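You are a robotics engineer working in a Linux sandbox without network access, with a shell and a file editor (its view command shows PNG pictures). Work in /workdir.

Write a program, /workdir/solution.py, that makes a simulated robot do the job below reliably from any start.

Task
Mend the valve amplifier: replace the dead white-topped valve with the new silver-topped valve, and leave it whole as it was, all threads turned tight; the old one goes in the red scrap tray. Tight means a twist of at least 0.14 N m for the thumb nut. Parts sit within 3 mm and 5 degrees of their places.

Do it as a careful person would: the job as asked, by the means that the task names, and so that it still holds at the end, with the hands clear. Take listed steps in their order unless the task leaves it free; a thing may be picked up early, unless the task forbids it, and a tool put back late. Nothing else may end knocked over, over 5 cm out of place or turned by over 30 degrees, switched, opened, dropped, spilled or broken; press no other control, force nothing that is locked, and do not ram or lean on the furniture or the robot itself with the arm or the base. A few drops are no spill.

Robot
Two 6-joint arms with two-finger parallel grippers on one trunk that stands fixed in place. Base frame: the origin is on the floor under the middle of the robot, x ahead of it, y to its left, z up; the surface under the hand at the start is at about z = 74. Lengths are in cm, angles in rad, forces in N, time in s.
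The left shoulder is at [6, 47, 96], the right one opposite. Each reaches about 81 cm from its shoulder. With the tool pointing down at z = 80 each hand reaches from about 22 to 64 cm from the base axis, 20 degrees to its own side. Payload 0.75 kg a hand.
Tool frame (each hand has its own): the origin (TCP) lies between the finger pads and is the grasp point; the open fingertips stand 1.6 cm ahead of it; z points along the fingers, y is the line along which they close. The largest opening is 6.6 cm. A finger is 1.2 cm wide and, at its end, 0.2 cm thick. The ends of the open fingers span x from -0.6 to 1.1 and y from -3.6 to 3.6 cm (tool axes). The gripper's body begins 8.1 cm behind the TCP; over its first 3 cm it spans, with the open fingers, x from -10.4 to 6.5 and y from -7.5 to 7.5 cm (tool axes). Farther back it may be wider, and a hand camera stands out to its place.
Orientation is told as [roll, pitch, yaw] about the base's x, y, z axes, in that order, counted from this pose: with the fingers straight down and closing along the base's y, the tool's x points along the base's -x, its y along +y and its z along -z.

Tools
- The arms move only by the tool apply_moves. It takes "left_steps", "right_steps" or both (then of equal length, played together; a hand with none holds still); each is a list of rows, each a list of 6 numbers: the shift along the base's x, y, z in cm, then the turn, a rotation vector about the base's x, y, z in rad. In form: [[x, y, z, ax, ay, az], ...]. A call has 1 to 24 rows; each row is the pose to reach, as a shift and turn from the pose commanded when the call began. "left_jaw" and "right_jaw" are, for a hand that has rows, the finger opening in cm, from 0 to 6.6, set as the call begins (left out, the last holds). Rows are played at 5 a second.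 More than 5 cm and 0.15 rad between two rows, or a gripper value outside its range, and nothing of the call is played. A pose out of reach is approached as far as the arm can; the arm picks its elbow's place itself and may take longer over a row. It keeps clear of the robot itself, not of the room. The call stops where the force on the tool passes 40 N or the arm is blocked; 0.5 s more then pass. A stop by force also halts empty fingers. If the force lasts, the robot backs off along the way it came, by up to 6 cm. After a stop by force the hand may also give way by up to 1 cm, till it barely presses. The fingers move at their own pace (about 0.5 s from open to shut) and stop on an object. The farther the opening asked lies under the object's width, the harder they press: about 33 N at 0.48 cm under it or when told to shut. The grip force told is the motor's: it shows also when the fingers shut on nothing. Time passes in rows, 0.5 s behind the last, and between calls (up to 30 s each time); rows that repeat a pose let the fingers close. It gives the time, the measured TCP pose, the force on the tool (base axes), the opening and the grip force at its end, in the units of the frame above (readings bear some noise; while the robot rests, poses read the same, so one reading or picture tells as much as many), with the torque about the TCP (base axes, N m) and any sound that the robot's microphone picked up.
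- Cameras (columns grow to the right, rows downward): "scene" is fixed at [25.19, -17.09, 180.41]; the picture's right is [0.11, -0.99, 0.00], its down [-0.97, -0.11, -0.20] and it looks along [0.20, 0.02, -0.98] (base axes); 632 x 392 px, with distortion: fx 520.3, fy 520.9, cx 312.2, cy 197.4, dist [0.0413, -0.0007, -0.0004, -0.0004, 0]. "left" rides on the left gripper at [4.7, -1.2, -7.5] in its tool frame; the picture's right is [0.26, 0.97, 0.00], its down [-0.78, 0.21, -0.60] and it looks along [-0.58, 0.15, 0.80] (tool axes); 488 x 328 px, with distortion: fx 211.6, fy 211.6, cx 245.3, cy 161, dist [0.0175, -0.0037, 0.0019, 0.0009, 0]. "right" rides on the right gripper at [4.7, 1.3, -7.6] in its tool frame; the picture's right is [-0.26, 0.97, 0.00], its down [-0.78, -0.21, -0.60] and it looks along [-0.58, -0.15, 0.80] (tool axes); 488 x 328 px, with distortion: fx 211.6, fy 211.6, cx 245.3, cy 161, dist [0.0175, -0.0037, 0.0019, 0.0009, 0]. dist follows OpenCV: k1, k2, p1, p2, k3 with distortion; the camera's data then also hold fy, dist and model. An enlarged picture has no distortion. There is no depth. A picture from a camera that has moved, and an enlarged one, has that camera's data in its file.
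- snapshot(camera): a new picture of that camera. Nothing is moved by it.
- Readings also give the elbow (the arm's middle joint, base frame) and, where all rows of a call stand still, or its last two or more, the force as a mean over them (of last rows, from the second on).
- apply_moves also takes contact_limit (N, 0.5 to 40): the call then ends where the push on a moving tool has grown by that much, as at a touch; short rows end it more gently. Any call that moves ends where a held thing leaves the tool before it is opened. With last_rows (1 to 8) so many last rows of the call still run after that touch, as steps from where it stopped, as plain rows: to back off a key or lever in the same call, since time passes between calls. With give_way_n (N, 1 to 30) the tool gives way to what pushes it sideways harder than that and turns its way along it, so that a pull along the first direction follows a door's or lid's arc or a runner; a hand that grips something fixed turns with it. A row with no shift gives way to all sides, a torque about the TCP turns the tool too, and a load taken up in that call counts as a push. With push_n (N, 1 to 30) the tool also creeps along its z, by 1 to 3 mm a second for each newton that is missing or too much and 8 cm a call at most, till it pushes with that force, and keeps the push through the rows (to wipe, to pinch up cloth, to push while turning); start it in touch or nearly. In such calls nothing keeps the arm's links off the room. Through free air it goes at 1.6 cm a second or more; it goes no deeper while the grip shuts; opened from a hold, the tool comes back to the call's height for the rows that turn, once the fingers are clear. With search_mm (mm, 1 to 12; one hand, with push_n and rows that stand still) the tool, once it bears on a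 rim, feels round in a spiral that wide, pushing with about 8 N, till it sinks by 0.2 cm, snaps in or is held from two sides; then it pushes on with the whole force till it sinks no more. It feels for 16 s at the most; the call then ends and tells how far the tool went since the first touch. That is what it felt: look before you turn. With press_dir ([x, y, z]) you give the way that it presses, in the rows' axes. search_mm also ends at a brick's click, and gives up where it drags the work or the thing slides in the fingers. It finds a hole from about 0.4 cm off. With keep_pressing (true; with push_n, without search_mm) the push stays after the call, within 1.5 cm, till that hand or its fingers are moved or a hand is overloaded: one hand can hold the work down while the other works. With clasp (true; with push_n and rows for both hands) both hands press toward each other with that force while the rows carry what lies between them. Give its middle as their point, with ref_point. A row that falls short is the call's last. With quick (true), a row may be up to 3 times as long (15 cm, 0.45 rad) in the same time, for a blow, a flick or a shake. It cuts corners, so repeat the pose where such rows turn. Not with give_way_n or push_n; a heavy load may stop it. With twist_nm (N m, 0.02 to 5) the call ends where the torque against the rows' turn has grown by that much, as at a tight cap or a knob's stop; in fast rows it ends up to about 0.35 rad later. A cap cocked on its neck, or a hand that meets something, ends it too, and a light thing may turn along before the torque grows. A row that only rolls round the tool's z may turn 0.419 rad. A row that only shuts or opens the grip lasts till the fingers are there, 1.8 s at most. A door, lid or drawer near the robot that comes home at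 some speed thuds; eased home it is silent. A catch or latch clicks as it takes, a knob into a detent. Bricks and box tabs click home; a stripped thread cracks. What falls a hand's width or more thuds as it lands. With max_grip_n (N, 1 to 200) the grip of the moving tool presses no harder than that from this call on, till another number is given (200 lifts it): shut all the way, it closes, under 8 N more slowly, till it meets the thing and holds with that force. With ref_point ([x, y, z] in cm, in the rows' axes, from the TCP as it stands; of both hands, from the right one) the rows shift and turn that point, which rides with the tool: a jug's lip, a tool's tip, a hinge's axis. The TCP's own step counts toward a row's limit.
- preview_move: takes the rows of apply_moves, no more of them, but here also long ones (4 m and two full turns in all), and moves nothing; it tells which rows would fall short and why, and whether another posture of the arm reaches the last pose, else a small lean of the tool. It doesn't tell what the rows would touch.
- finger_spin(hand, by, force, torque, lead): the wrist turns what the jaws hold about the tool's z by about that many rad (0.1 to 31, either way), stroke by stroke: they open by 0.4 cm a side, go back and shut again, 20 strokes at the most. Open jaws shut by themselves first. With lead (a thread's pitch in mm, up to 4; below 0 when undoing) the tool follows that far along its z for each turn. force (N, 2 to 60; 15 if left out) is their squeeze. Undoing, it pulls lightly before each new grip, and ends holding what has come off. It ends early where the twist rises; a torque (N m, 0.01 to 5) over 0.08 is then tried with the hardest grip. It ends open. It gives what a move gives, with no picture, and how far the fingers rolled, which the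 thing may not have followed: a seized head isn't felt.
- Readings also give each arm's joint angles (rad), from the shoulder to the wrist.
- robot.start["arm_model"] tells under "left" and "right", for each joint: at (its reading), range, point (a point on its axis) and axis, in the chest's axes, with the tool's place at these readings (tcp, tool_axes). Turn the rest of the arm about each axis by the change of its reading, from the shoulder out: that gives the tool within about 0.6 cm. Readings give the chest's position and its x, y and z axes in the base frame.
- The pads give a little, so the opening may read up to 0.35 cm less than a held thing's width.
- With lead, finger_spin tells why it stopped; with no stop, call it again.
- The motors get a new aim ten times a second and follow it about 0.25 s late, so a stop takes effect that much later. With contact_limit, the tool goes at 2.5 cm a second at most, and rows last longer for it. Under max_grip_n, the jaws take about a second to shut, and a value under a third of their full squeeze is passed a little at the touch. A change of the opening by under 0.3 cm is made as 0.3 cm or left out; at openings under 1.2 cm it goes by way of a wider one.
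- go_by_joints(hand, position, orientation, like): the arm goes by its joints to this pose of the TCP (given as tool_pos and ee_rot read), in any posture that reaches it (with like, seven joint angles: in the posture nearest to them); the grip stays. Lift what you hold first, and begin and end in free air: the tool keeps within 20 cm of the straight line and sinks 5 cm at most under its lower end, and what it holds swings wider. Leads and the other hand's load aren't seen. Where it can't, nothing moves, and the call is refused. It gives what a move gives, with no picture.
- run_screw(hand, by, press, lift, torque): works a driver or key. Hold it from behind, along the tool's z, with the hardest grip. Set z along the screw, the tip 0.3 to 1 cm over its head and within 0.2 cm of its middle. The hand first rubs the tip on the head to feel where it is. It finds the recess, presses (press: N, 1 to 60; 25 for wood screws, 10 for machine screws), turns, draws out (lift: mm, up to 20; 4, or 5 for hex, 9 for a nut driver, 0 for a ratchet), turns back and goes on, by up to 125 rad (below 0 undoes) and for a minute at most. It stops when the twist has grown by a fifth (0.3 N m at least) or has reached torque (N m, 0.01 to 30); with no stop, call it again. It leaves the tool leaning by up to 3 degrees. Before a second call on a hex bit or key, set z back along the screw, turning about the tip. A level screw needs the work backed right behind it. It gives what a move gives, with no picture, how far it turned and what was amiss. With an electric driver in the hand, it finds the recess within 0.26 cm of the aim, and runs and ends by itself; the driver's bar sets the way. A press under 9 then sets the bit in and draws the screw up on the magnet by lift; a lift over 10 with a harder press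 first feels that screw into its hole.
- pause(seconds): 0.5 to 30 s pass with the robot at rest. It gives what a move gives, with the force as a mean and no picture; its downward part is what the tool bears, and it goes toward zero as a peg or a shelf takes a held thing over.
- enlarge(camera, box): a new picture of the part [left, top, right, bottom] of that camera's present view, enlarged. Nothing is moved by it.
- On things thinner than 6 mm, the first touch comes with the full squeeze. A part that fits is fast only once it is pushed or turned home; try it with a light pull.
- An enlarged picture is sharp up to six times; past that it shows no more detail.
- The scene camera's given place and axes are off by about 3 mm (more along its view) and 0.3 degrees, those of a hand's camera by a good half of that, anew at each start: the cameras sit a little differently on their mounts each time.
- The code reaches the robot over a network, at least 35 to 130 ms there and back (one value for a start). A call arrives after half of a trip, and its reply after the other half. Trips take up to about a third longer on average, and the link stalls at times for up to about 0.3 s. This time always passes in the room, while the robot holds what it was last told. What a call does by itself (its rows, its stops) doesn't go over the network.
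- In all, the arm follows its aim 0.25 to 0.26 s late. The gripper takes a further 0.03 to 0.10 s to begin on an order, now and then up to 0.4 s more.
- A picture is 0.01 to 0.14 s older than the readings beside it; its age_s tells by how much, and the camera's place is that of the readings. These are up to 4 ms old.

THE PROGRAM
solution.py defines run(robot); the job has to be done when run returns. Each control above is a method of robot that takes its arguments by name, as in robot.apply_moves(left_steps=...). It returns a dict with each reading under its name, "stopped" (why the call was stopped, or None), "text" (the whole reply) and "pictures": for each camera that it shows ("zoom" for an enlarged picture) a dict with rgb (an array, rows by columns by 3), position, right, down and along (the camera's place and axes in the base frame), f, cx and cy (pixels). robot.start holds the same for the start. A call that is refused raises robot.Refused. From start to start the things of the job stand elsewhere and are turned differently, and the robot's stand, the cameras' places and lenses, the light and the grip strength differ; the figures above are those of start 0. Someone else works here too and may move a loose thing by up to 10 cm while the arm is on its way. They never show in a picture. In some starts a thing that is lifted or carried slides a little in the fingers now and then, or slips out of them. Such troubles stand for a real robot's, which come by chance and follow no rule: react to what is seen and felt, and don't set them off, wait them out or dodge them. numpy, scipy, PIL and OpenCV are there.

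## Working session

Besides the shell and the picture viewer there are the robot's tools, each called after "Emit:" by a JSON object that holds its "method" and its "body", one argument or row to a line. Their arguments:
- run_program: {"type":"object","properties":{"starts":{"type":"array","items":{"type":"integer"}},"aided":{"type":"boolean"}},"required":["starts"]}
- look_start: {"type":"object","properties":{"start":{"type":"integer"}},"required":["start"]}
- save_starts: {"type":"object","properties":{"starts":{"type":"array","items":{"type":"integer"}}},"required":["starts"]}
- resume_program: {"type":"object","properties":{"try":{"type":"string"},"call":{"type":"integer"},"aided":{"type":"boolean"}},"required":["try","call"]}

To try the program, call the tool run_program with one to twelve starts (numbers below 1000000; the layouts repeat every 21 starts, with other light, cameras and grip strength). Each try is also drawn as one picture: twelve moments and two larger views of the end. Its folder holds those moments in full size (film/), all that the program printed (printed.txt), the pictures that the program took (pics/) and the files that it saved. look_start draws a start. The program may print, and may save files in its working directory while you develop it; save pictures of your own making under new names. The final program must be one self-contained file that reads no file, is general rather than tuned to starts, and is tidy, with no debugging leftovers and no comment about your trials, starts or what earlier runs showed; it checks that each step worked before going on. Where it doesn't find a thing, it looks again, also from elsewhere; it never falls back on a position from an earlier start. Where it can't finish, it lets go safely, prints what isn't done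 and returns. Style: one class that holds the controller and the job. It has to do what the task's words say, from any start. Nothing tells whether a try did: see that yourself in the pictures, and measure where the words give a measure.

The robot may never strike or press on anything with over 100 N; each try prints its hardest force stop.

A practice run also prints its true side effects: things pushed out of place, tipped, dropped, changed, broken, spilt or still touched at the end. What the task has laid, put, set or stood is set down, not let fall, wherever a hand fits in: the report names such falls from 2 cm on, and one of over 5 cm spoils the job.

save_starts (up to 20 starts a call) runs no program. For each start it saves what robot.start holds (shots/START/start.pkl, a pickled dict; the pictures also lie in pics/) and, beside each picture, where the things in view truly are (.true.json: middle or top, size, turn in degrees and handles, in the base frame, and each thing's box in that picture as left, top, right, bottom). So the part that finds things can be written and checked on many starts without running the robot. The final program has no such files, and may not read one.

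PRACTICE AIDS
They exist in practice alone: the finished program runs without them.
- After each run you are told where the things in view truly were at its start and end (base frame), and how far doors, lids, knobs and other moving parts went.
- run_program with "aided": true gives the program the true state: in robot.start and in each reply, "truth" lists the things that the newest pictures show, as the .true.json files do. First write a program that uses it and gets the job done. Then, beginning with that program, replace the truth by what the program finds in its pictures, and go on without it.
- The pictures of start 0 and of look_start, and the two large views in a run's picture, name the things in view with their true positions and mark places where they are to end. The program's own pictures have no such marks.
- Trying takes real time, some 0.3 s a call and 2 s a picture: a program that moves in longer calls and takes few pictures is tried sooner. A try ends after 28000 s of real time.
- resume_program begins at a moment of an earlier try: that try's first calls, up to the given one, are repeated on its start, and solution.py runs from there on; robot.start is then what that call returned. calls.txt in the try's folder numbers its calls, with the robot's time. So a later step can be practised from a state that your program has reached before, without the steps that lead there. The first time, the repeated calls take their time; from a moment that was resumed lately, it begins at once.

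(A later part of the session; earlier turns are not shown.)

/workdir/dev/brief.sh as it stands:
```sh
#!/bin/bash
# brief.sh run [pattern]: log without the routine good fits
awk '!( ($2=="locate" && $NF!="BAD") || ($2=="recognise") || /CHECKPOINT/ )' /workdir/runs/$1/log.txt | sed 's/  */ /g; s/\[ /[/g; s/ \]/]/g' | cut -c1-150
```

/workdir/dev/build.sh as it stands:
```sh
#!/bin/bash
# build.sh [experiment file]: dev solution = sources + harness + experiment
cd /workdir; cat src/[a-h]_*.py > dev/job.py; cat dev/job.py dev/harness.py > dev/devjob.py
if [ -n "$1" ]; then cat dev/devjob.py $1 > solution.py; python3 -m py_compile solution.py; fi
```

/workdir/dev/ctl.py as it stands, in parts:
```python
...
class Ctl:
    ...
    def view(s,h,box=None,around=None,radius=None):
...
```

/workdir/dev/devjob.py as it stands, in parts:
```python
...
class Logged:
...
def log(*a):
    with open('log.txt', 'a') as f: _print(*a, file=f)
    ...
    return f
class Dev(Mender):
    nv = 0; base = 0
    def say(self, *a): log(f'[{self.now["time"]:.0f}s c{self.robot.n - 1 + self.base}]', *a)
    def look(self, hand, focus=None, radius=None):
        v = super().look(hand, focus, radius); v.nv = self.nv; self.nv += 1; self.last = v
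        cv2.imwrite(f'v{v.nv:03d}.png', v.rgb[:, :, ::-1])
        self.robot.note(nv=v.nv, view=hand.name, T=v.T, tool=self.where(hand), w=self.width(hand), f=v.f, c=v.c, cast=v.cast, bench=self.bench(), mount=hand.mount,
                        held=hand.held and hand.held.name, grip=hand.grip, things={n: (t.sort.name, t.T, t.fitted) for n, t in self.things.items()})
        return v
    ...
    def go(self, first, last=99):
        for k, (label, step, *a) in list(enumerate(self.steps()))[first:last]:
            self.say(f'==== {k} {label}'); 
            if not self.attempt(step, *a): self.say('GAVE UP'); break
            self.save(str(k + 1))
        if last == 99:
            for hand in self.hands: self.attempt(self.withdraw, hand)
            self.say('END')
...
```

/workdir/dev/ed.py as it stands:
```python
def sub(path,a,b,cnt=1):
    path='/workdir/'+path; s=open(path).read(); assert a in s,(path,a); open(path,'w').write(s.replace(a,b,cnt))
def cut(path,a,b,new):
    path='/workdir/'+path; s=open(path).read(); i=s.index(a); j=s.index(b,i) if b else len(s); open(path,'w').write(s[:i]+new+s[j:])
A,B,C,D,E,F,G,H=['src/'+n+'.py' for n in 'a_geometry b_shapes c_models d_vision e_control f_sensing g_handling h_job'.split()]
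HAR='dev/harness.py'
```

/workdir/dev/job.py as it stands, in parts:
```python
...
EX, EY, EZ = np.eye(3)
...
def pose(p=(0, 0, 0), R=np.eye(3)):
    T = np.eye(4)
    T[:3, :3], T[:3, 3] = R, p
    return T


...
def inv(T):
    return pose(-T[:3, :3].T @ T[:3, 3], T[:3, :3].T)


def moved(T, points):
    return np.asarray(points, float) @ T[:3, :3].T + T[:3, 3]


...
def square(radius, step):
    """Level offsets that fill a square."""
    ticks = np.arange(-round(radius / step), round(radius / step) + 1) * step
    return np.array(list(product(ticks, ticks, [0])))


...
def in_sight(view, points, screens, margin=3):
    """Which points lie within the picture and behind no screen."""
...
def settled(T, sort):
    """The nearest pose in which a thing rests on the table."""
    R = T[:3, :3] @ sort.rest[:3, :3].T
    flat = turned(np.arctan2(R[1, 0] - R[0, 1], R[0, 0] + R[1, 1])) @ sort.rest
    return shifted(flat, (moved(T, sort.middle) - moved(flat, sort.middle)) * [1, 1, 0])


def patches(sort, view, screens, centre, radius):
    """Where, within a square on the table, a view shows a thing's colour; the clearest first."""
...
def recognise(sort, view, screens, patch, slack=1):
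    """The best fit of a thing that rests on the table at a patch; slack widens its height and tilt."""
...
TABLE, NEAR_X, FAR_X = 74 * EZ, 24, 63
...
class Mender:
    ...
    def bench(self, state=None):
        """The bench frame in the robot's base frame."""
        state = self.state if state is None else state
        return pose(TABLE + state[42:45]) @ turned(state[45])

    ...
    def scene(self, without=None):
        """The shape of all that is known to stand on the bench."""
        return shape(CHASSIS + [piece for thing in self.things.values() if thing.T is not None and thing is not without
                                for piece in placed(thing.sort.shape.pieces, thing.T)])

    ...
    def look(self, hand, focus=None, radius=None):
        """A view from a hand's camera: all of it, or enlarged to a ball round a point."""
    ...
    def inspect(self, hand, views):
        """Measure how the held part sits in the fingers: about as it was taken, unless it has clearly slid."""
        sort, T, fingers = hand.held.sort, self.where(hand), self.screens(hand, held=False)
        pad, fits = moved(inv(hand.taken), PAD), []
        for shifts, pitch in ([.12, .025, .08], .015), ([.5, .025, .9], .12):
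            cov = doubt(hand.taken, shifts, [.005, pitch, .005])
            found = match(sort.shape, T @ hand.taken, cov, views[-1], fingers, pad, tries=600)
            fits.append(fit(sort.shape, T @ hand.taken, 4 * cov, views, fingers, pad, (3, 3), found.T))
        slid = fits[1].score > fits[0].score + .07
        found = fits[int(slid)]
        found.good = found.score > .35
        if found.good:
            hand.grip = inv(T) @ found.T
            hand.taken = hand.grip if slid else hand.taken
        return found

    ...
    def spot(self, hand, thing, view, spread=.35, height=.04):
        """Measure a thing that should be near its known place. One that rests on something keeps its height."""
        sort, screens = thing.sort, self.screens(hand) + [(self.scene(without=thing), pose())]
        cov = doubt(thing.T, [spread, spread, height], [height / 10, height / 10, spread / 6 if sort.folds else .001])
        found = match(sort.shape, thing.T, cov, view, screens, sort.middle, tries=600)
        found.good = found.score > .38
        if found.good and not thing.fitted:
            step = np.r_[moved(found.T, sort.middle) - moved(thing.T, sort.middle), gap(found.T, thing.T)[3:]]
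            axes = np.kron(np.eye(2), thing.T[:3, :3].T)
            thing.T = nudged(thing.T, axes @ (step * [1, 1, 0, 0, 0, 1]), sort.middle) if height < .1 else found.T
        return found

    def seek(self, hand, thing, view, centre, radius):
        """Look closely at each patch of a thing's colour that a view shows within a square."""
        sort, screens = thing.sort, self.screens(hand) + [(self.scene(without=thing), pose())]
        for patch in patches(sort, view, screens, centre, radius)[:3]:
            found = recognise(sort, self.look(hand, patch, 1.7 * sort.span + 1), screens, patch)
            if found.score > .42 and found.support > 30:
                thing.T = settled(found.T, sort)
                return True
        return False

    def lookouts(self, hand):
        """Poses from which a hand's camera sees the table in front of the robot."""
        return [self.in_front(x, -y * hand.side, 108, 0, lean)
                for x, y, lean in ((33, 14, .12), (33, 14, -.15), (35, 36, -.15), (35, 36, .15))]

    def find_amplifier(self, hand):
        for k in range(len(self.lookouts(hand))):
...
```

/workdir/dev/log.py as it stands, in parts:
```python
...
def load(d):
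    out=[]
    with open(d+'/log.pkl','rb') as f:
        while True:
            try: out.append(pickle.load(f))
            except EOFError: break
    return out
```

View /tmp/m.png

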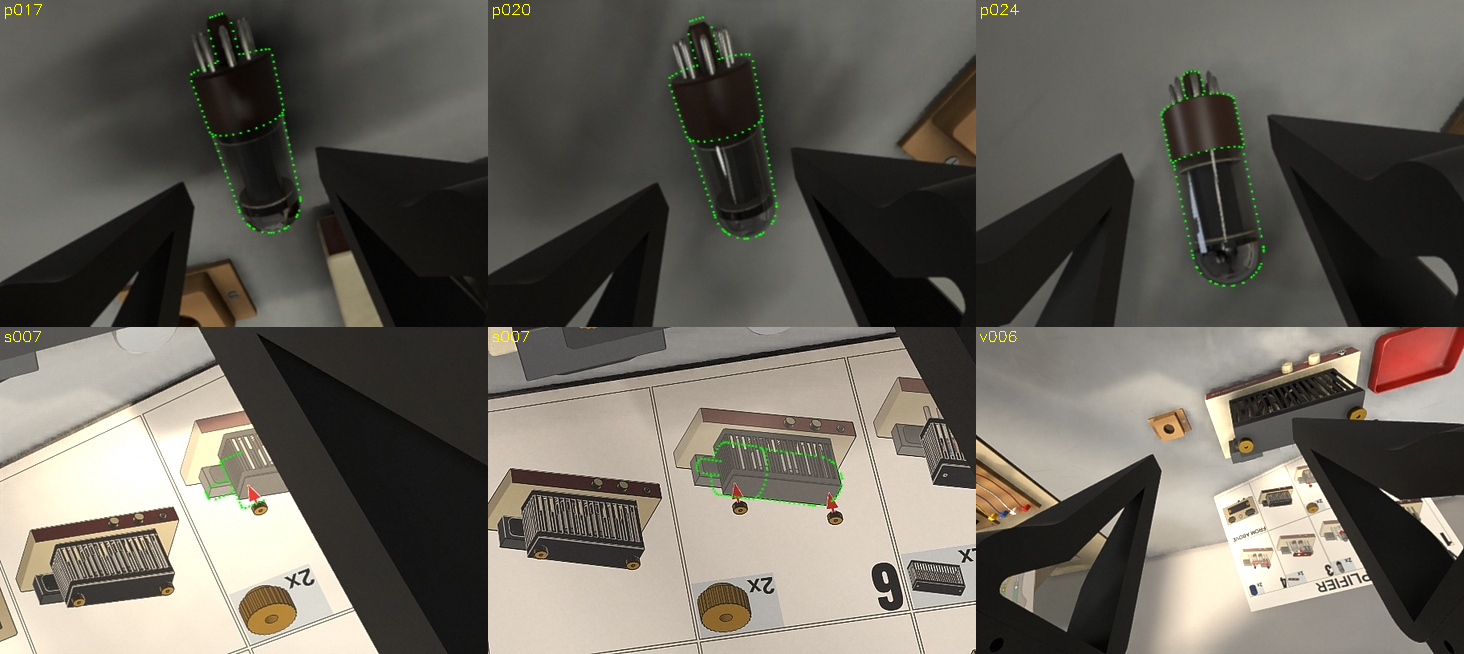

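```bash
cd /workdir; python3 - <<'E'
import sys; sys.path.insert(0,'dev')
from ed import *
cut(F,'    def seek(','    def lookouts(','''    def seek(self, hand, thing, view, centre, radius):
        """Look closely at each patch of a thing's colour that a view shows within a square, and within reach."""
        sort, screens = thing.sort, self.screens(hand) + [(self.scene(without=thing), pose())]
        spots = patches(sort, view, screens, centre, radius)
        for patch in spots[moved(self.bench(), spots)[:, 0] < FAR_X + 3][:3]:
            close = self.look(hand, patch, 1.7 * sort.span + 1)
            found = recognise(sort, close, screens, patch)
            if found.score > .35 and found.support > 30:
                T = settled(found.T, sort)
                face = moved(T @ inv(sort.rest), square(.5 * sort.size, .1 * sort.size) + sort.level * EZ)
                if tint(close, face[in_sight(close, face, screens)], sort.colour).sum() > .2 * len(face):
                    thing.T = T
                    return True
        return False

''')
sub(F,"found.good = found.score > .38\n","found.good = found.score > .3\n")
sub(HAR,'''class Dev(Mender):''','''_tint = tint
def tint(view, points, colour):
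    t = _tint(view, points, colour)
    if len(points) <= 121: log(f'  v{view.nv} tint {t.sum()/121:.2f} of {len(points)}')
    return t
class Dev(Mender):''')
E
cat > /tmp/exp.py <<'E'
def run(robot):
    s = Dev(Logged(robot)); s.go(0)
E
dev/build.sh /tmp/exp.py; nproc
cat > dev/sum.sh <<'E'
#!/bin/bash
# sum.sh PREFIX: one block per run with troubles
for d in /workdir/runs/$1*; do echo "## $(basename $d): $(grep -c . $d/log.txt) lines, last: $(grep -v CHECKP $d/log.txt | grep '^\[' | tail -1 | cut -c1-60)"
awk '/====/{step=$0; sub(/.*==== /,"",step)} /RECOVER|GAVE UP|tighten (True|False)|heard.*(thud|crack|clat|break|smash)|STOPPED/ && !/torque grew/ {print "   (" step ") " $0}' $d/log.txt | sed 's/  */ /g; s/<run_path>.//' | cut -c1-${2:-170} | head -${3:-14}; done
E
chmod +x dev/sum.sh
```

```text
2
```

Emit:
{"method": "run_program", "body": {
  "starts": [42,43,54,62]
}}

```text
start 42: the program ran to its end; ended at 916 s after 561 calls; force stops 0; side effects: none; picture: runs/030_start42/film.png
truly, at the start (base frame, cm): valve cage middle [45.7, -15.0, 82.6], turned -90.0 degrees; silver-topped valve middle [45.7, -12.6, 81.1], turned -90.0 degrees; silver-topped valve middle [46.0, -29.9, 75.5], turned 88.0 degrees; thumb nut middle [45.7, -7.2, 88.2], turned -90.0 degrees; thumb nut middle [45.7, -22.8, 88.2], turned -90.0 degrees; dead white-topped valve middle [45.7, -17.4, 81.1], turned -90.0 degrees; amp scrap top [46.0, 8.2, 74.4], turned -90.0 degrees; red scrap tray middle [46.0, 8.2, 75.4], turned -90.0 degrees; amplifier chassis middle [47.9, -15.0, 81.3], turned -90.0 degrees
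truly, at the end (base frame, cm): valve cage middle [45.5, -15.3, 82.6], turned -91.0 degrees; silver-topped valve middle [45.4, -17.6, 81.1], turned -135.0 degrees; thumb nut middle [33.4, -31.1, 74.7], turned 110.0 degrees; thumb nut middle [45.3, -23.0, 88.2], turned -88.0 degrees; dead white-topped valve middle [45.9, 8.4, 75.9], turned -177.0 degrees; amp scrap top [46.0, 8.2, 74.4], turned -90.0 degrees; pickup cover middle [51.5, 41.5, 74.9], turned -90.0 degrees; cream coil middle [47.5, 54.0, 74.6], turned -86.0 degrees; black coil middle [54.0, 54.0, 74.6], turned -93.0 degrees; amplifier chassis middle [47.7, -15.2, 81.3], turned -91.0 degrees
Trouble: the right arm was stopped (stopped in row 18 (right hand): the held thing left the tool; the commanded pose is now the measured one).
Trouble: the right arm was stopped (stopped in row 18 (right hand): the held thing left the tool; the commanded pose is now the measured one).
Trouble: the right arm was stopped (stopped in row 13 (right hand): the held thing left the tool; the commanded pose is now the measured one).
Trouble: the right arm was stopped (stopped in row 18 (right hand): the held thing left the tool; the commanded pose is now the measured one).
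Trouble: the right arm was stopped (stopped in row 10 (right hand): the held thing left the tool; the commanded pose is now the measured one).

start 43: the program ran to its end; ended at 86 s after 58 calls; force stops 1, the hardest at 46 N; side effects: none; picture: runs/030_start43/film.png
truly, at the start (base frame, cm): valve cage middle [45.7, -10.0, 82.6], turned -90.0 degrees; silver-topped valve middle [33.6, -22.6, 75.5], turned -119.0 degrees; thumb nut middle [45.7, -2.2, 88.2], turned -90.0 degrees; thumb nut middle [45.7, -17.8, 88.2], turned -90.0 degrees; dead white-topped valve middle [45.7, -12.4, 81.1], turned -90.0 degrees; amp scrap top [46.0, 13.2, 74.4], turned -90.0 degrees; red scrap tray middle [46.0, 13.2, 75.4], turned -90.0 degrees; amplifier chassis middle [47.9, -10.0, 81.3], turned -90.0 degrees
truly, at the end (base frame, cm): valve cage middle [45.7, -10.0, 82.6], turned -90.0 degrees; silver-topped valve middle [33.7, -39.0, 75.5], turned -96.0 degrees; thumb nut middle [45.7, -2.2, 88.2], turned -90.0 degrees; thumb nut middle [45.7, -17.8, 88.2], turned -90.0 degrees; amp scrap top [46.0, 13.2, 74.4], turned -90.0 degrees; pickup cover middle [51.5, 46.5, 74.9], turned -90.0 degrees; red scrap tray middle [46.0, 13.2, 75.4], turned -90.0 degrees
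Trouble: the right arm was stopped (stopped in row 1 (right hand): the force on the tool passed its limit at 46 N (the readings are from after the stop); the commanded pose is now the measured one).
Trouble: the right arm was stopped (out of reach).
Trouble: the right arm was stopped (out of reach).
Trouble: the right arm was stopped (out of reach).
Trouble: the right arm was stopped (out of reach).

start 54: the program ran to its end; ended at 935 s after 582 calls; force stops 0; side effects: none; picture: runs/030_start54/film.png
truly, at the start (base frame, cm): valve cage middle [45.7, -5.0, 82.6], turned -90.0 degrees; silver-topped valve middle [45.7, -2.6, 81.1], turned -90.0 degrees; silver-topped valve middle [32.3, 1.4, 75.5], turned -62.0 degrees; thumb nut middle [45.7, 2.8, 88.2], turned -90.0 degrees; thumb nut middle [45.7, -12.8, 88.2], turned -90.0 degrees; dead white-topped valve middle [45.7, -7.4, 81.1], turned -90.0 degrees; amp scrap top [46.0, 18.2, 74.4], turned -90.0 degrees; amplifier chassis middle [48.0, -5.0, 81.3], turned -90.0 degrees; red scrap tray middle [46.0, 18.2, 75.4], turned -90.0 degrees
truly, at the end (base frame, cm): valve cage middle [46.0, -5.1, 82.6], turned -89.0 degrees; silver-topped valve middle [46.1, -7.6, 81.1], turned -45.0 degrees; thumb nut middle [33.6, 10.9, 74.7], turned -104.0 degrees; thumb nut middle [46.3, -12.9, 88.2], turned -92.0 degrees; dead white-topped valve middle [46.1, 18.1, 75.9], turned 0.0 degrees; amp scrap top [46.0, 18.2, 74.4], turned -90.0 degrees; pickup cover middle [51.5, 51.5, 74.9], turned -90.0 degrees; red scrap tray middle [46.0, 18.2, 75.4], turned -90.0 degrees; cream coil middle [47.5, 64.0, 74.6], turned -86.0 degrees
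Trouble: the right arm was stopped (stopped in row 18 (right hand): the held thing left the tool; the commanded pose is now the measured one).
Trouble: the right arm was stopped (stopped in row 11 (right hand): the held thing left the tool; the commanded pose is now the measured one).
Trouble: the right arm was stopped (stopped in row 12 (right hand): the held thing left the tool; the commanded pose is now the measured one).
Trouble: the right arm was stopped (stopped in row 18 (right hand): the held thing left the tool; the commanded pose is now the measured one).
Trouble: the right arm was stopped (stopped in row 6 (right hand): the held thing left the tool; the commanded pose is now the measured one).

start 62: the program ran to its end; ended at 986 s after 622 calls; force stops 0; side effects: none; picture: runs/030_start62/film.png
truly, at the start (base frame, cm): valve cage middle [45.7, -5.0, 82.6], turned -90.0 degrees; silver-topped valve middle [45.7, -2.6, 81.1], turned -90.0 degrees; silver-topped valve middle [35.2, 2.1, 75.5], turned -29.0 degrees; thumb nut middle [45.7, 2.8, 88.2], turned -90.0 degrees; thumb nut middle [45.7, -12.8, 88.2], turned -90.0 degrees; dead white-topped valve middle [45.7, -7.4, 81.1], turned -90.0 degrees; amp scrap top [46.0, 18.2, 74.4], turned -90.0 degrees; red scrap tray middle [46.0, 18.2, 75.4], turned -90.0 degrees; amplifier chassis middle [47.9, -5.0, 81.3], turned -90.0 degrees; amplifier leaflet middle [70.5, -11.7, 87.3], turned -95.0 degrees
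truly, at the end (base frame, cm): valve retainer middle [44.8, -3.8, 85.1], turned 94.0 degrees; valve cage middle [26.2, -3.9, 78.9], turned -82.0 degrees; silver-topped valve middle [44.6, -1.4, 81.1], turned -86.0 degrees; silver-topped valve middle [44.9, -6.2, 81.1], turned -87.0 degrees; push-on cap middle [44.4, 1.8, 86.1], turned -87.0 degrees; push-on cap middle [45.1, -9.4, 86.1], turned -84.0 degrees; thumb nut middle [31.5, 11.8, 74.7], turned -73.0 degrees; thumb nut middle [33.5, -26.0, 74.7], turned 142.0 degrees; dead white-topped valve middle [44.7, 18.2, 75.9], turned -178.0 degrees; amp scrap top [45.5, 18.3, 74.4], turned -88.0 degrees; pickup cover middle [51.5, 51.5, 74.9], turned -90.0 degrees; red scrap tray middle [45.5, 18.3, 75.4], turned -88.0 degrees; cream coil middle [47.5, 64.0, 74.6], turned -86.0 degrees
Trouble: the left arm was stopped (stopped in row 14 (left hand): the held thing left the tool; the commanded pose is now the measured one).
Trouble: the left arm was stopped (stopped in row 18 (left hand): the held thing left the tool; the commanded pose is now the measured one).
Trouble: the right arm was stopped (stopped in row 5 (right hand): the held thing left the tool; the commanded pose is now the measured one).
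Trouble: the cage is not where it was.
Trouble: the right arm was stopped (out of reach).
Trouble: the right arm was stopped (out of reach).
Trouble: the right arm was stopped (out of reach).
```

```bash
cd /workdir; dev/sum.sh 030
```

```text
## 030_start42: 373 lines, last: [916s c561] END
 (15 tighten the right nut) STOPPED: stopped in row 18 (right hand): the held thing left the tool; the commanded pose is now the measured one ['time: 813.2', "right joint
 (15 tighten the right nut) [813s c510] RECOVER Trouble: the right arm was stopped (stopped in row 18 (right hand): the held thing left the tool; the commanded pose is no
 (15 tighten the right nut) STOPPED: stopped in row 18 (right hand): the held thing left the tool; the commanded pose is now the measured one ['time: 835.4', "right joint
 (15 tighten the right nut) [835s c520] RECOVER Trouble: the right arm was stopped (stopped in row 18 (right hand): the held thing left the tool; the commanded pose is no
 (15 tighten the right nut) STOPPED: stopped in row 13 (right hand): the held thing left the tool; the commanded pose is now the measured one ['time: 856.8', "right joint
 (15 tighten the right nut) [857s c530] RECOVER Trouble: the right arm was stopped (stopped in row 13 (right hand): the held thing left the tool; the commanded pose is no
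 (15 tighten the right nut) STOPPED: stopped in row 18 (right hand): the held thing left the tool; the commanded pose is now the measured one ['time: 887.8', "right joint
 (15 tighten the right nut) [888s c544] RECOVER Trouble: the right arm was stopped (stopped in row 18 (right hand): the held thing left the tool; the commanded pose is no
 (15 tighten the right nut) STOPPED: stopped in row 10 (right hand): the held thing left the tool; the commanded pose is now the measured one ['time: 909.5', "right joint
 (15 tighten the right nut) [910s c556] RECOVER Trouble: the right arm was stopped (stopped in row 10 (right hand): the held thing left the tool; the commanded pose is no
 (15 tighten the right nut) [913s c559] GAVE UP
## 030_start43: 50 lines, last: [86s c58] END
 (1 stand the new valve up) STOPPED: stopped in row 1 (right hand): the force on the tool passed its limit at 46 N (the readings are from after the stop); the commanded p
 (1 stand the new valve up) [45s c33] RECOVER Trouble: the right arm was stopped (stopped in row 1 (right hand): the force on the tool passed its limit at 46 N (the readi
 (1 stand the new valve up) STOPPED: None ['time: 59.6', "right hand out of reach, approached as far as the arm can: row 17 (row 17: the arm would meet the robot's body; 
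 (1 stand the new valve up) [60s c40] RECOVER Trouble: the right arm was stopped (out of reach)
 (1 stand the new valve up) STOPPED: None ['time: 64.7', "right hand out of reach, approached as far as the arm can: row 5 (row 5: the arm would meet the robot's body; sh
 (1 stand the new valve up) [65s c44] RECOVER Trouble: the right arm was stopped (out of reach)
 (1 stand the new valve up) STOPPED: None ['time: 69.5', "right hand out of reach, approached as far as the arm can: row 5 (row 5: the arm would meet the robot's body; sh
 (1 stand the new valve up) [70s c48] RECOVER Trouble: the right arm was stopped (out of reach)
 (1 stand the new valve up) STOPPED: None ['time: 74.8', "right hand out of reach, approached as far as the arm can: row 5 (row 5: the arm would meet the robot's body; sh
 (1 stand the new valve up) [75s c52] RECOVER Trouble: the right arm was stopped (out of reach)
 (1 stand the new valve up) [78s c55] GAVE UP
## 030_start54: 369 lines, last: [935s c582] END
 (15 tighten the right nut) STOPPED: stopped in row 18 (right hand): the held thing left the tool; the commanded pose is now the measured one ['time: 830.7', "right joint
 (15 tighten the right nut) [831s c518] RECOVER Trouble: the right arm was stopped (stopped in row 18 (right hand): the held thing left the tool; the commanded pose is no
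 (15 tighten the right nut) STOPPED: stopped in row 11 (right hand): the held thing left the tool; the commanded pose is now the measured one ['time: 856.2', "right joint
 (15 tighten the right nut) [856s c533] RECOVER Trouble: the right arm was stopped (stopped in row 11 (right hand): the held thing left the tool; the commanded pose is no
 (15 tighten the right nut) STOPPED: stopped in row 12 (right hand): the held thing left the tool; the commanded pose is now the measured one ['time: 877.4', "right joint
 (15 tighten the right nut) [877s c548] RECOVER Trouble: the right arm was stopped (stopped in row 12 (right hand): the held thing left the tool; the commanded pose is no
 (15 tighten the right nut) STOPPED: stopped in row 18 (right hand): the held thing left the tool; the commanded pose is now the measured one ['time: 895.9', "right joint
 (15 tighten the right nut) [896s c558] RECOVER Trouble: the right arm was stopped (stopped in row 18 (right hand): the held thing left the tool; the commanded pose is no
 (15 tighten the right nut) STOPPED: stopped in row 6 (right hand): the held thing left the tool; the commanded pose is now the measured one ['time: 923.4', "right joints
 (15 tighten the right nut) [923s c576] RECOVER Trouble: the right arm was stopped (stopped in row 6 (right hand): the held thing left the tool; the commanded pose is now
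 (15 tighten the right nut) [927s c579] GAVE UP
## 030_start62: 379 lines, last: [986s c622] END
 (3 undo the left nut) STOPPED: stopped in row 14 (left hand): the held thing left the tool; the commanded pose is now the measured one ['time: 368.6', "left joints allow
 (3 undo the left nut) [369s c193] RECOVER Trouble: the left arm was stopped (stopped in row 14 (left hand): the held thing left the tool; the commanded pose is now the m
 (3 undo the left nut) STOPPED: stopped in row 18 (left hand): the held thing left the tool; the commanded pose is now the measured one ['time: 424.1', "left joints allow
 (3 undo the left nut) [424s c219] RECOVER Trouble: the left arm was stopped (stopped in row 18 (left hand): the held thing left the tool; the commanded pose is now the m
 (14 put the cage back) STOPPED: stopped in row 5 (right hand): the held thing left the tool; the commanded pose is now the measured one ['time: 950.5', "right joints all
 (14 put the cage back) [950s c585] RECOVER Trouble: the right arm was stopped (stopped in row 5 (right hand): the held thing left the tool; the commanded pose is now the
 (14 put the cage back) [956s c592] RECOVER Trouble: the cage is not where it was
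 (14 put the cage back) STOPPED: None ['time: 964.3', "right hand out of reach, approached as far as the arm can: row 1 (row 1: the arm would meet the robot's body; short
 (14 put the cage back) STOPPED: None ['time: 965.1', "right hand out of reach, approached as far as the arm can: row 1 (row 1: the arm would meet the robot's body; short
 (14 put the cage back) STOPPED: None ['time: 966.1', "right hand out of reach, approached as far as the arm can: row 2 (row 2: the arm would meet the robot's body; short
 (14 put the cage back) [966s c602] RECOVER Trouble: the right arm was stopped (out of reach)
 (14 put the cage back) STOPPED: None ['time: 971.8', "right hand out of reach, approached as far as the arm can: row 1 (row 1: the arm would meet the robot's body; short
 (14 put the cage back) STOPPED: None ['time: 972.5', "right hand out of reach, approached as far as the arm can: row 1 (row 1: the arm would meet the robot's body; short
 (14 put the cage back) STOPPED: None ['time: 973.5', "right hand out of reach, approached as far as the arm can: row 2 (row 2: the arm would meet the robot's body; short
```

```bash
cd /workdir; dev/brief.sh 030_start42 | sed -n '/==== 15/,$p' | cut -c1-120 | head -50; dev/brief.sh 030_start54 | sed -n '/==== 15/,$p' | cut -c1-120 | head -34
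```

```text
[718s c474] ==== 15 tighten the right nut
[718s c474] plan right nut 0.29 0.2s right [0.38 0.34 2.3 -0.03 0.55 -0.38] -> [0. -7.8 13.5] [0.55 0.48 1.44 -0.03 1.27
 v128 spot right nut 0.59 n72 [-12.52 -20.94 0.03] by [-0.1 0.28 0.03] [0.1 -0. -0.] 
 trim [0.02 -0.01 -0.06] -> [0.02 -0.01 -0.06] [0. -0. -0.1] 0 calls
[728s c480] grasp right nut 2.11 [-1.5 -0.5 3.4]
 v130 inspect right nut 0.60 n108 [-0.09 -0. -0.01] [0. 1. 0.] 
 v132 inspect right nut 0.64 n108 [-0.08 -0. -0.01] [0. 1. 0.] 
 trim [-0.04 0.12 0.51] -> [0. -0.01 0.32] [-0.2 -0.1 0.2] 2 calls
 v133 inspect right nut 0.57 n45 [-0.1 -0.01 0.04] [-0. 0.4 0.] 
[746s c495] height right nut seen 0.51 joints [-0.02 0.12 0.54] force [-2.5 -2.2 4.3]
[752s c496] stroke False 2.87 2.11 0.07 [-2.8 -1. -5.5]
 trim [0.05 -0.05 -0.05] -> [0.05 -0.05 -0.05] [-0.2 1.6 -1.] 0 calls
[761s c498] stroke False 2.88 2.07 0.02 [1. 1.2 0.4]
 trim [0.06 0.02 0.02] -> [0.06 0.02 0.02] [-0. 1.6 -1.] 0 calls
[770s c500] stroke False 2.87 2.07 -0.02 [1.7 1. 0.3]
 trim [0.07 0. 0.1] -> [0.07 0. 0.1] [-0.1 1.5 -1.1] 0 calls
[781s c502] stroke False 2.87 2.07 0.07 [-1. -0.2 -0.8]
 trim [-0.01 0.07 0.22] -> [-0.01 0.07 0.22] [-0.1 1.6 -0.9] 0 calls
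[791s c504] stroke False 2.87 2.07 -0.02 [0.6 -0.2 -0.2]
 trim [0.04 -0.02 0.29] -> [0.04 -0.02 0.29] [-0.1 1.6 -0.9] 0 calls
[802s c506] stroke False 2.87 2.07 0.02 [0.1 -0.5 -0.7]
 trim [0.02 -0.03 0.31] -> [-0.05 0.12 -0.16] [0.1 -0.1 0.4] 2 calls
 STOPPED: stopped in row 18 (right hand): the held thing left the tool; the commanded pose is now the measured one ['tim
[813s c510] RECOVER <run_path>.Trouble: the right arm was stopped (stopped in row 18 (right hand): the held thing left t
[816s c513] plan right nut 0.39 0.1s right [0.55 0.47 1.45 -0.02 1.26 0.26] -> [0. -7.8 13.56] [0.55 0.47 1.45 -0.02 1.2
 v135 spot right nut 0.50 n72 [0.01 -7.8 13.6] by [0.01 0. 0.04] [0. 0.1 0.] 
 trim [0.04 0. 0.04] -> [0.04 0. 0.04] [0.2 -0.3 0.] 0 calls
 STOPPED: stopped in row 18 (right hand): the held thing left the tool; the commanded pose is now the measured one ['tim
[835s c520] RECOVER <run_path>.Trouble: the right arm was stopped (stopped in row 18 (right hand): the held thing left t
[838s c523] plan right nut 0.39 0.1s right [0.55 0.46 1.46 -0.02 1.25 0.27] -> [0. -7.8 13.56] [0.55 0.46 1.46 -0.02 1.2
 v137 spot right nut 0.52 n72 [0.01 -7.8 13.6] by [0.01 -0. 0.04] [0. 0. -0.] 
 trim [0.04 0.02 0.02] -> [0.04 0.02 0.02] [0.2 0.1 0.1] 0 calls
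 STOPPED: stopped in row 13 (right hand): the held thing left the tool; the commanded pose is now the measured one ['tim
[857s c530] RECOVER <run_path>.Trouble: the right arm was stopped (stopped in row 13 (right hand): the held thing left t
[861s c533] plan right nut 0.39 0.1s right [0.55 0.46 1.46 -0.02 1.25 0.27] -> [0. -7.8 13.56] [0.55 0.46 1.46 -0.02 1.2
 v139 spot right nut 0.52 n72 [0.01 -7.81 13.61] by [0.01 -0.01 0.05] [0. 0. -0.] 
 trim [0. 0.01 -0.06] -> [0. 0.01 -0.06] [0.1 -0.2 -0.1] 0 calls
[877s c540] stroke False 2.85 1.96 0.24 [6.2 4.1 -7.9]
 trim [0.12 0.04 -0.36] -> [-0.13 0.05 0.25] [0.1 0.1 0.] 2 calls
 STOPPED: stopped in row 18 (right hand): the held thing left the tool; the commanded pose is now the measured one ['tim
[888s c544] RECOVER <run_path>.Trouble: the right arm was stopped (stopped in row 18 (right hand): the held thing left t
[891s c547] plan right nut 0.05 0.1s right [0.55 0.46 1.47 -0.02 1.26 0.26] -> [0. -7.8 13.93] [0.55 0.46 1.47 -0.02 1.2
 v141 spot right nut 0.51 n72 [-0.01 -7.8 13.92] by [-0.01 0. -0.01] [-0. 0.1 -0.] 
 trim [-0.05 0.2 -0.01] -> [-0.06 -0.1 -0.28] [-0.4 0.4 0.4] 2 calls
 STOPPED: stopped in row 10 (right hand): the held thing left the tool; the commanded pose is now the measured one ['tim
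[910s c556] RECOVER <run_path>.Trouble: the right arm was stopped (stopped in row 10 (right hand): the held thing left t
[913s c559] GAVE UP
[916s c561] END
[725s c476] ==== 15 tighten the right nut
[725s c476] plan right nut 0.26 0.2s right [0.64 0.42 2.13 0.01 0.62 -0.17] -> [0. -7.8 13.5] [0.7 0.67 1.12 0.01 1.38 -
 v128 spot right nut 0.63 n72 [-12.35 -21.01 0.02] by [-0.03 0.12 0.02] [0.1 0.1 0.] 
 trim [0.08 -0.05 0.03] -> [0.05 0.01 -0.01] [-0.1 -0.2 0.2] 1 calls
[735s c483] grasp right nut 2.09 [-2.8 -1.8 1.2]
 v130 inspect right nut 0.62 n101 [-0.07 -0.01 -0.05] [-0.1 0.5 -0.] 
 v132 inspect right nut 0.69 n101 [-0.07 -0.01 -0.04] [-0.1 0.4 -0.] 
 trim [-0.09 -0.05 0.47] -> [0.07 0.02 0.57] [0.1 -0.2 0.3] 5 calls
 v133 inspect right nut 0.65 n44 [-0.07 -0.01 -0.] [-0. -0. -0.] 
[756s c501] height right nut seen 0.51 joints [0.09 -0.02 0.57] force [1.4 1.5 7.]
[761s c502] stroke False 2.87 2.09 0.03 [12.6 11.3 4.1]
 trim [0.03 -0.21 0.07] -> [0.08 0.03 0.07] [-0.2 0.7 -0.1] 1 calls
[774s c505] stroke False 2.87 2.06 0.05 [8.9 7. 2.]
 trim [0.08 0.04 0.07] -> [0.08 0.04 0.07] [-0.1 0.6 -0.7] 0 calls
[786s c507] stroke False 2.87 2.06 0.03 [-2.9 -3.3 0.1]
 trim [0.06 -0.04 0.12] -> [0.06 -0.04 0.12] [-0.3 0.7 -0.5] 0 calls
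[797s c509] stroke False 2.87 2.09 0.05 [12.4 10.1 2.9]
 trim [0.11 -0.01 0.3] -> [0.11 -0.01 0.3] [-0. 0.6 -0.7] 0 calls
[807s c511] stroke False 2.87 2.06 0.07 [7.8 6.9 0.]
 trim [0. -0.04 0.31] -> [0.11 -0.05 -0.26] [0.1 -0.3 0.4] 2 calls
[820s c515] stroke False 2.87 2.09 0.0 [7.8 6.2 2.2]
 trim [0.11 -0.19 -0.15] -> [0.02 -0.08 -0.15] [0.4 -0.1 -0.1] 1 calls
 STOPPED: stopped in row 18 (right hand): the held thing left the tool; the commanded pose is now the measured one ['tim
[831s c518] RECOVER <run_path>.Trouble: the right arm was stopped (stopped in row 18 (right hand): the held thing left t
[834s c521] plan right nut 0.39 0.1s right [0.7 0.67 1.11 0.02 1.38 0.26] -> [0. -7.8 13.56] [0.7 0.67 1.11 0.02 1.38 0.
 v135 spot right nut 0.55 n71 [0.02 -7.83 13.6] by [0.02 -0.03 0.04] [-0. -0. -0.] 
 trim [0.16 -0.03 -0.08] -> [0.05 -0.03 0.13] [-0.2 0. 0.2] 5 calls
 STOPPED: stopped in row 11 (right hand): the held thing left the tool; the commanded pose is now the measured one ['tim
[856s c533] RECOVER <run_path>.Trouble: the right arm was stopped (stopped in row 11 (right hand): the held thing left t
[860s c536] plan right nut 0.39 0.1s right [0.7 0.67 1.11 0.02 1.39 0.26] -> [0. -7.8 13.56] [0.7 0.67 1.11 0.02 1.39 0.
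 v137 spot right nut 0.60 n71 [0.02 -7.83 13.6] by [0.02 -0.03 0.04] [0.1 -0. -0.] 
 trim [0.02 0.09 -0.05] -> [0.02 -0.02 -0.18] [-0.3 0.2 0.1] 6 calls
 STOPPED: stopped in row 12 (right hand): the held thing left the tool; the commanded pose is now the measured one ['tim
[877s c548] RECOVER <run_path>.Trouble: the right arm was stopped (stopped in row 12 (right hand): the held thing left t
```

```bash
cd /workdir; cat runs/030_start43/log.txt | sed 's/  */ /g' | cut -c1-330 | head -32; cat > dev/calls.py <<'E'
import pickle,sys,numpy as np
np.set_printoptions(precision=3,suppress=True,linewidth=200)
run,a,b,h=sys.argv[1],int(sys.argv[2]),int(sys.argv[3]),sys.argv[4]
f=open(f'/workdir/runs/{run}/log.pkl','rb')
while True:
    try: n,name,k,r=pickle.load(f)
    except Exception: break
    if a<=n<=b and name in('apply_moves','go_by_joints'): print(n,name[0],len(k.get(h+'_steps',[])),k.get(h+'_jaw'),np.delete(r[h+'_joint angles'],2),r[h+'_tool_pos'],r[h+'_contact_force'],r[h+'_grip_width'],r[h+'_gripper_force'],r[h+'_torque'][2],r.get('heard') or '')
E
python3 dev/calls.py 030_start43 22 40 right
```

```text
[0s c0] ==== 0 find the things
 mount left 0.96 [-0.21 0.31 0.29]
 mount right 0.93 [ 0.12 -0.02 -0.08]
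 v2 recognise amplifier 0.83 [45.17 -7.8 0.01] [ 0. -0.07 1. ] n103 1.6s
 v3 locate r 0.84 n110 far 2.4 [-0.25 2.37 0.27] [-3.9 -0.5 0. ] 
 v4 locate r 0.83 n110 far 0.3 [-0.01 0.1 0.02] [-0.2 -0. -0.1] 
 v5 recognise wooden block 0.84 [ -0.1 -22.04 -0.11] [-0. 0. 1.] n184 0.8s
 v5 tint 0.67 of 121
 v6 locate r 0.83 n137 far 0.8 [-0.1 0.01 -0. ] [-0.1 -0.2 0.1] 
 v7 recognise valve 0.74 [-10.57 -10.27 1.23] [-0.48 -0.88 0. ] n100 0.9s
 v7 tint 0.49 of 121
 v8 locate l 0.00 n0 far 0.0 [0. 0. 0.] [0. 0. 0.] BAD
 v9 locate l 0.85 n90 far 1.9 [ 0.58 -0.69 0.26] [-2.8 1.4 -1.5] 
 v10 recognise scrap tray 0.90 [ 0.41 23.66 -0.51] [ 0.01 -0. 1. ] n139 0.9s
 v10 tint 0.56 of 121
[21s c18] CHECKPOINT 1
[21s c18] ==== 1 stand the new valve up
[21s c18] plan new valve inf 0.0s
[21s c18] plan new valve 0.34 0.2s right [ 0.71 0.44 2.1 0.05 0.55 -0.28] -> [ -9. -28. 1.49] [0.31 0.29 2.41 0.05 0.38 0.38]
[21s c18] plan new valve 0.34 0.2s right [ 0.71 0.44 2.1 0.05 0.55 -0.28] -> [ -9. -28. 1.49] [0.31 0.29 2.41 0.05 0.38 0.38]
 v11 locate r 0.89 n201 far 1.0 [-0.42 -0.04 -0.12] [-0.1 0. 0.4] 
 v12 spot new valve 0.63 n106 [-10.71 -10.11 1.56] by [-0.14 0.16 0.07] [ 0.1 -0. 0. ] 
 trim [-0.05 0.04 -0.09] -> [-0.05 -0.08 -0.09] [-0.4 -0.1 0.4] 1 calls
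[35s c26] grasp new valve 2.51 [-3. -2.3 2.9]
 v13 locate r 0.00 n0 far 0.0 [0. 0. 0.] [0. 0. 0.] BAD
 v13 inspect new valve 0.76 n68 [ 0.11 -0.01 -0.22] [-0. 1.1 0.1] 
[44s c32] release new valve off [-0.03 -0.04 0.16] force [-4.6 -2.7 27.9]
 STOPPED: stopped in row 1 (right hand): the force on the tool passed its limit at 46 N (the readings are from after the stop); the commanded pose is now the measured one ['time: 45.3', "right joints allow a turn about the tool's z of: [2.618, -3.316]", 'stops so far: 1, the hardest at 46 N', 'stopped in row 1 (right hand): the 
[45s c33] RECOVER <run_path>.Trouble: the right arm was stopped (stopped in row 1 (right hand): the force on the tool passed its limit at 46 N (the readings are from after the stop); the commanded pose is now the measured one)
 v14 locate r 0.78 n30 far 0.8 [-0.27 -0.24 -0.04] [ 0. -0.2 -0.1] 
 v15 recognise valve 0.65 [ -9.11 -29.02 1.49] [-1. 0.03 0. ] n102 0.6s
 v15 tint 0.39 of 121
23 a 1 None [ 0.71   0.36   2.077  0.049  0.658 -0.286] [33.29, -22.72, 79.19] [-4.9, -3.8, 3.3] 4.29 0.2 0.06 
24 a 5 None [ 0.712  0.45   2.086  0.049  0.555 -0.281] [33.32, -22.74, 75.82] [0.5, 0.5, 3.5] 4.29 0.1 0.0 
25 a 1 None [ 0.714  0.45   2.086  0.035  0.559 -0.274] [33.3, -22.87, 75.78] [0.9, 1.0, 2.2] 4.29 0.2 -0.03 
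26 a 2 0 [ 0.714  0.452  2.086  0.035  0.565 -0.274] [33.16, -22.98, 75.74] [-3.0, -2.3, 2.9] 2.51 32.9 -0.02 
27 a 5 None [ 0.716  0.398  2.087  0.037  0.621 -0.279] [33.01, -22.95, 77.64] [1.6, 1.3, -6.8] 2.51 32.6 0.05 
28 a 2 None [ 0.717  0.356  2.086  0.037  0.66  -0.278] [32.95, -22.86, 79.15] [1.9, 1.2, -7.1] 2.51 33.3 0.01 
29 a 18 None [0.295 0.218 2.389 0.058 0.503 0.37 ] [32.89, -38.28, 78.23] [1.2, -0.2, 3.8] 2.51 33.3 0.04 
31 a 3 None [0.298 0.293 2.4   0.051 0.398 0.375] [33.01, -38.25, 76.01] [0.9, 0.6, 4.5] 2.51 32.4 -0.03 
32 a 3 None [0.298 0.305 2.402 0.052 0.384 0.37 ] [33.04, -38.29, 75.68] [-4.6, -2.7, 27.9] 2.51 32.7 0.01 
33 a 2 4.3 [0.276 0.304 2.402 0.042 0.393 0.342] [33.07, -39.02, 75.72] [0.9, 0.9, -1.2] 3.8 0.0 0.12 
34 a 2 5.0 [0.271 0.302 2.402 0.037 0.394 0.347] [33.07, -39.18, 75.73] [-0.2, -0.7, 3.3] 5.0 0.1 0.15 
35 g 0 None [0.272 0.302 2.402 0.04  0.393 0.342] [33.07, -39.11, 75.75] [2.3, 1.0, -2.3] 5.04 0.0 0.09 
36 a 3 None [0.272 0.194 2.398 0.042 0.506 0.34 ] [33.05, -39.03, 78.75] [0.3, 0.8, -6.6] 5.04 0.1 -0.08 
39 a 24 4.3 [ 0.415  0.035  2.608 -1.145  0.454 -0.169] [33.71, -43.48, 81.93] [6.1, 2.4, -3.9] 4.33 0.0 -0.22 
40 a 17 4.3 [ 0.52  -0.002  2.773 -2.019  0.332 -0.515] [31.66, -39.06, 81.42] [3.2, 4.7, -2.4] 4.33 0.0 -0.16 
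```

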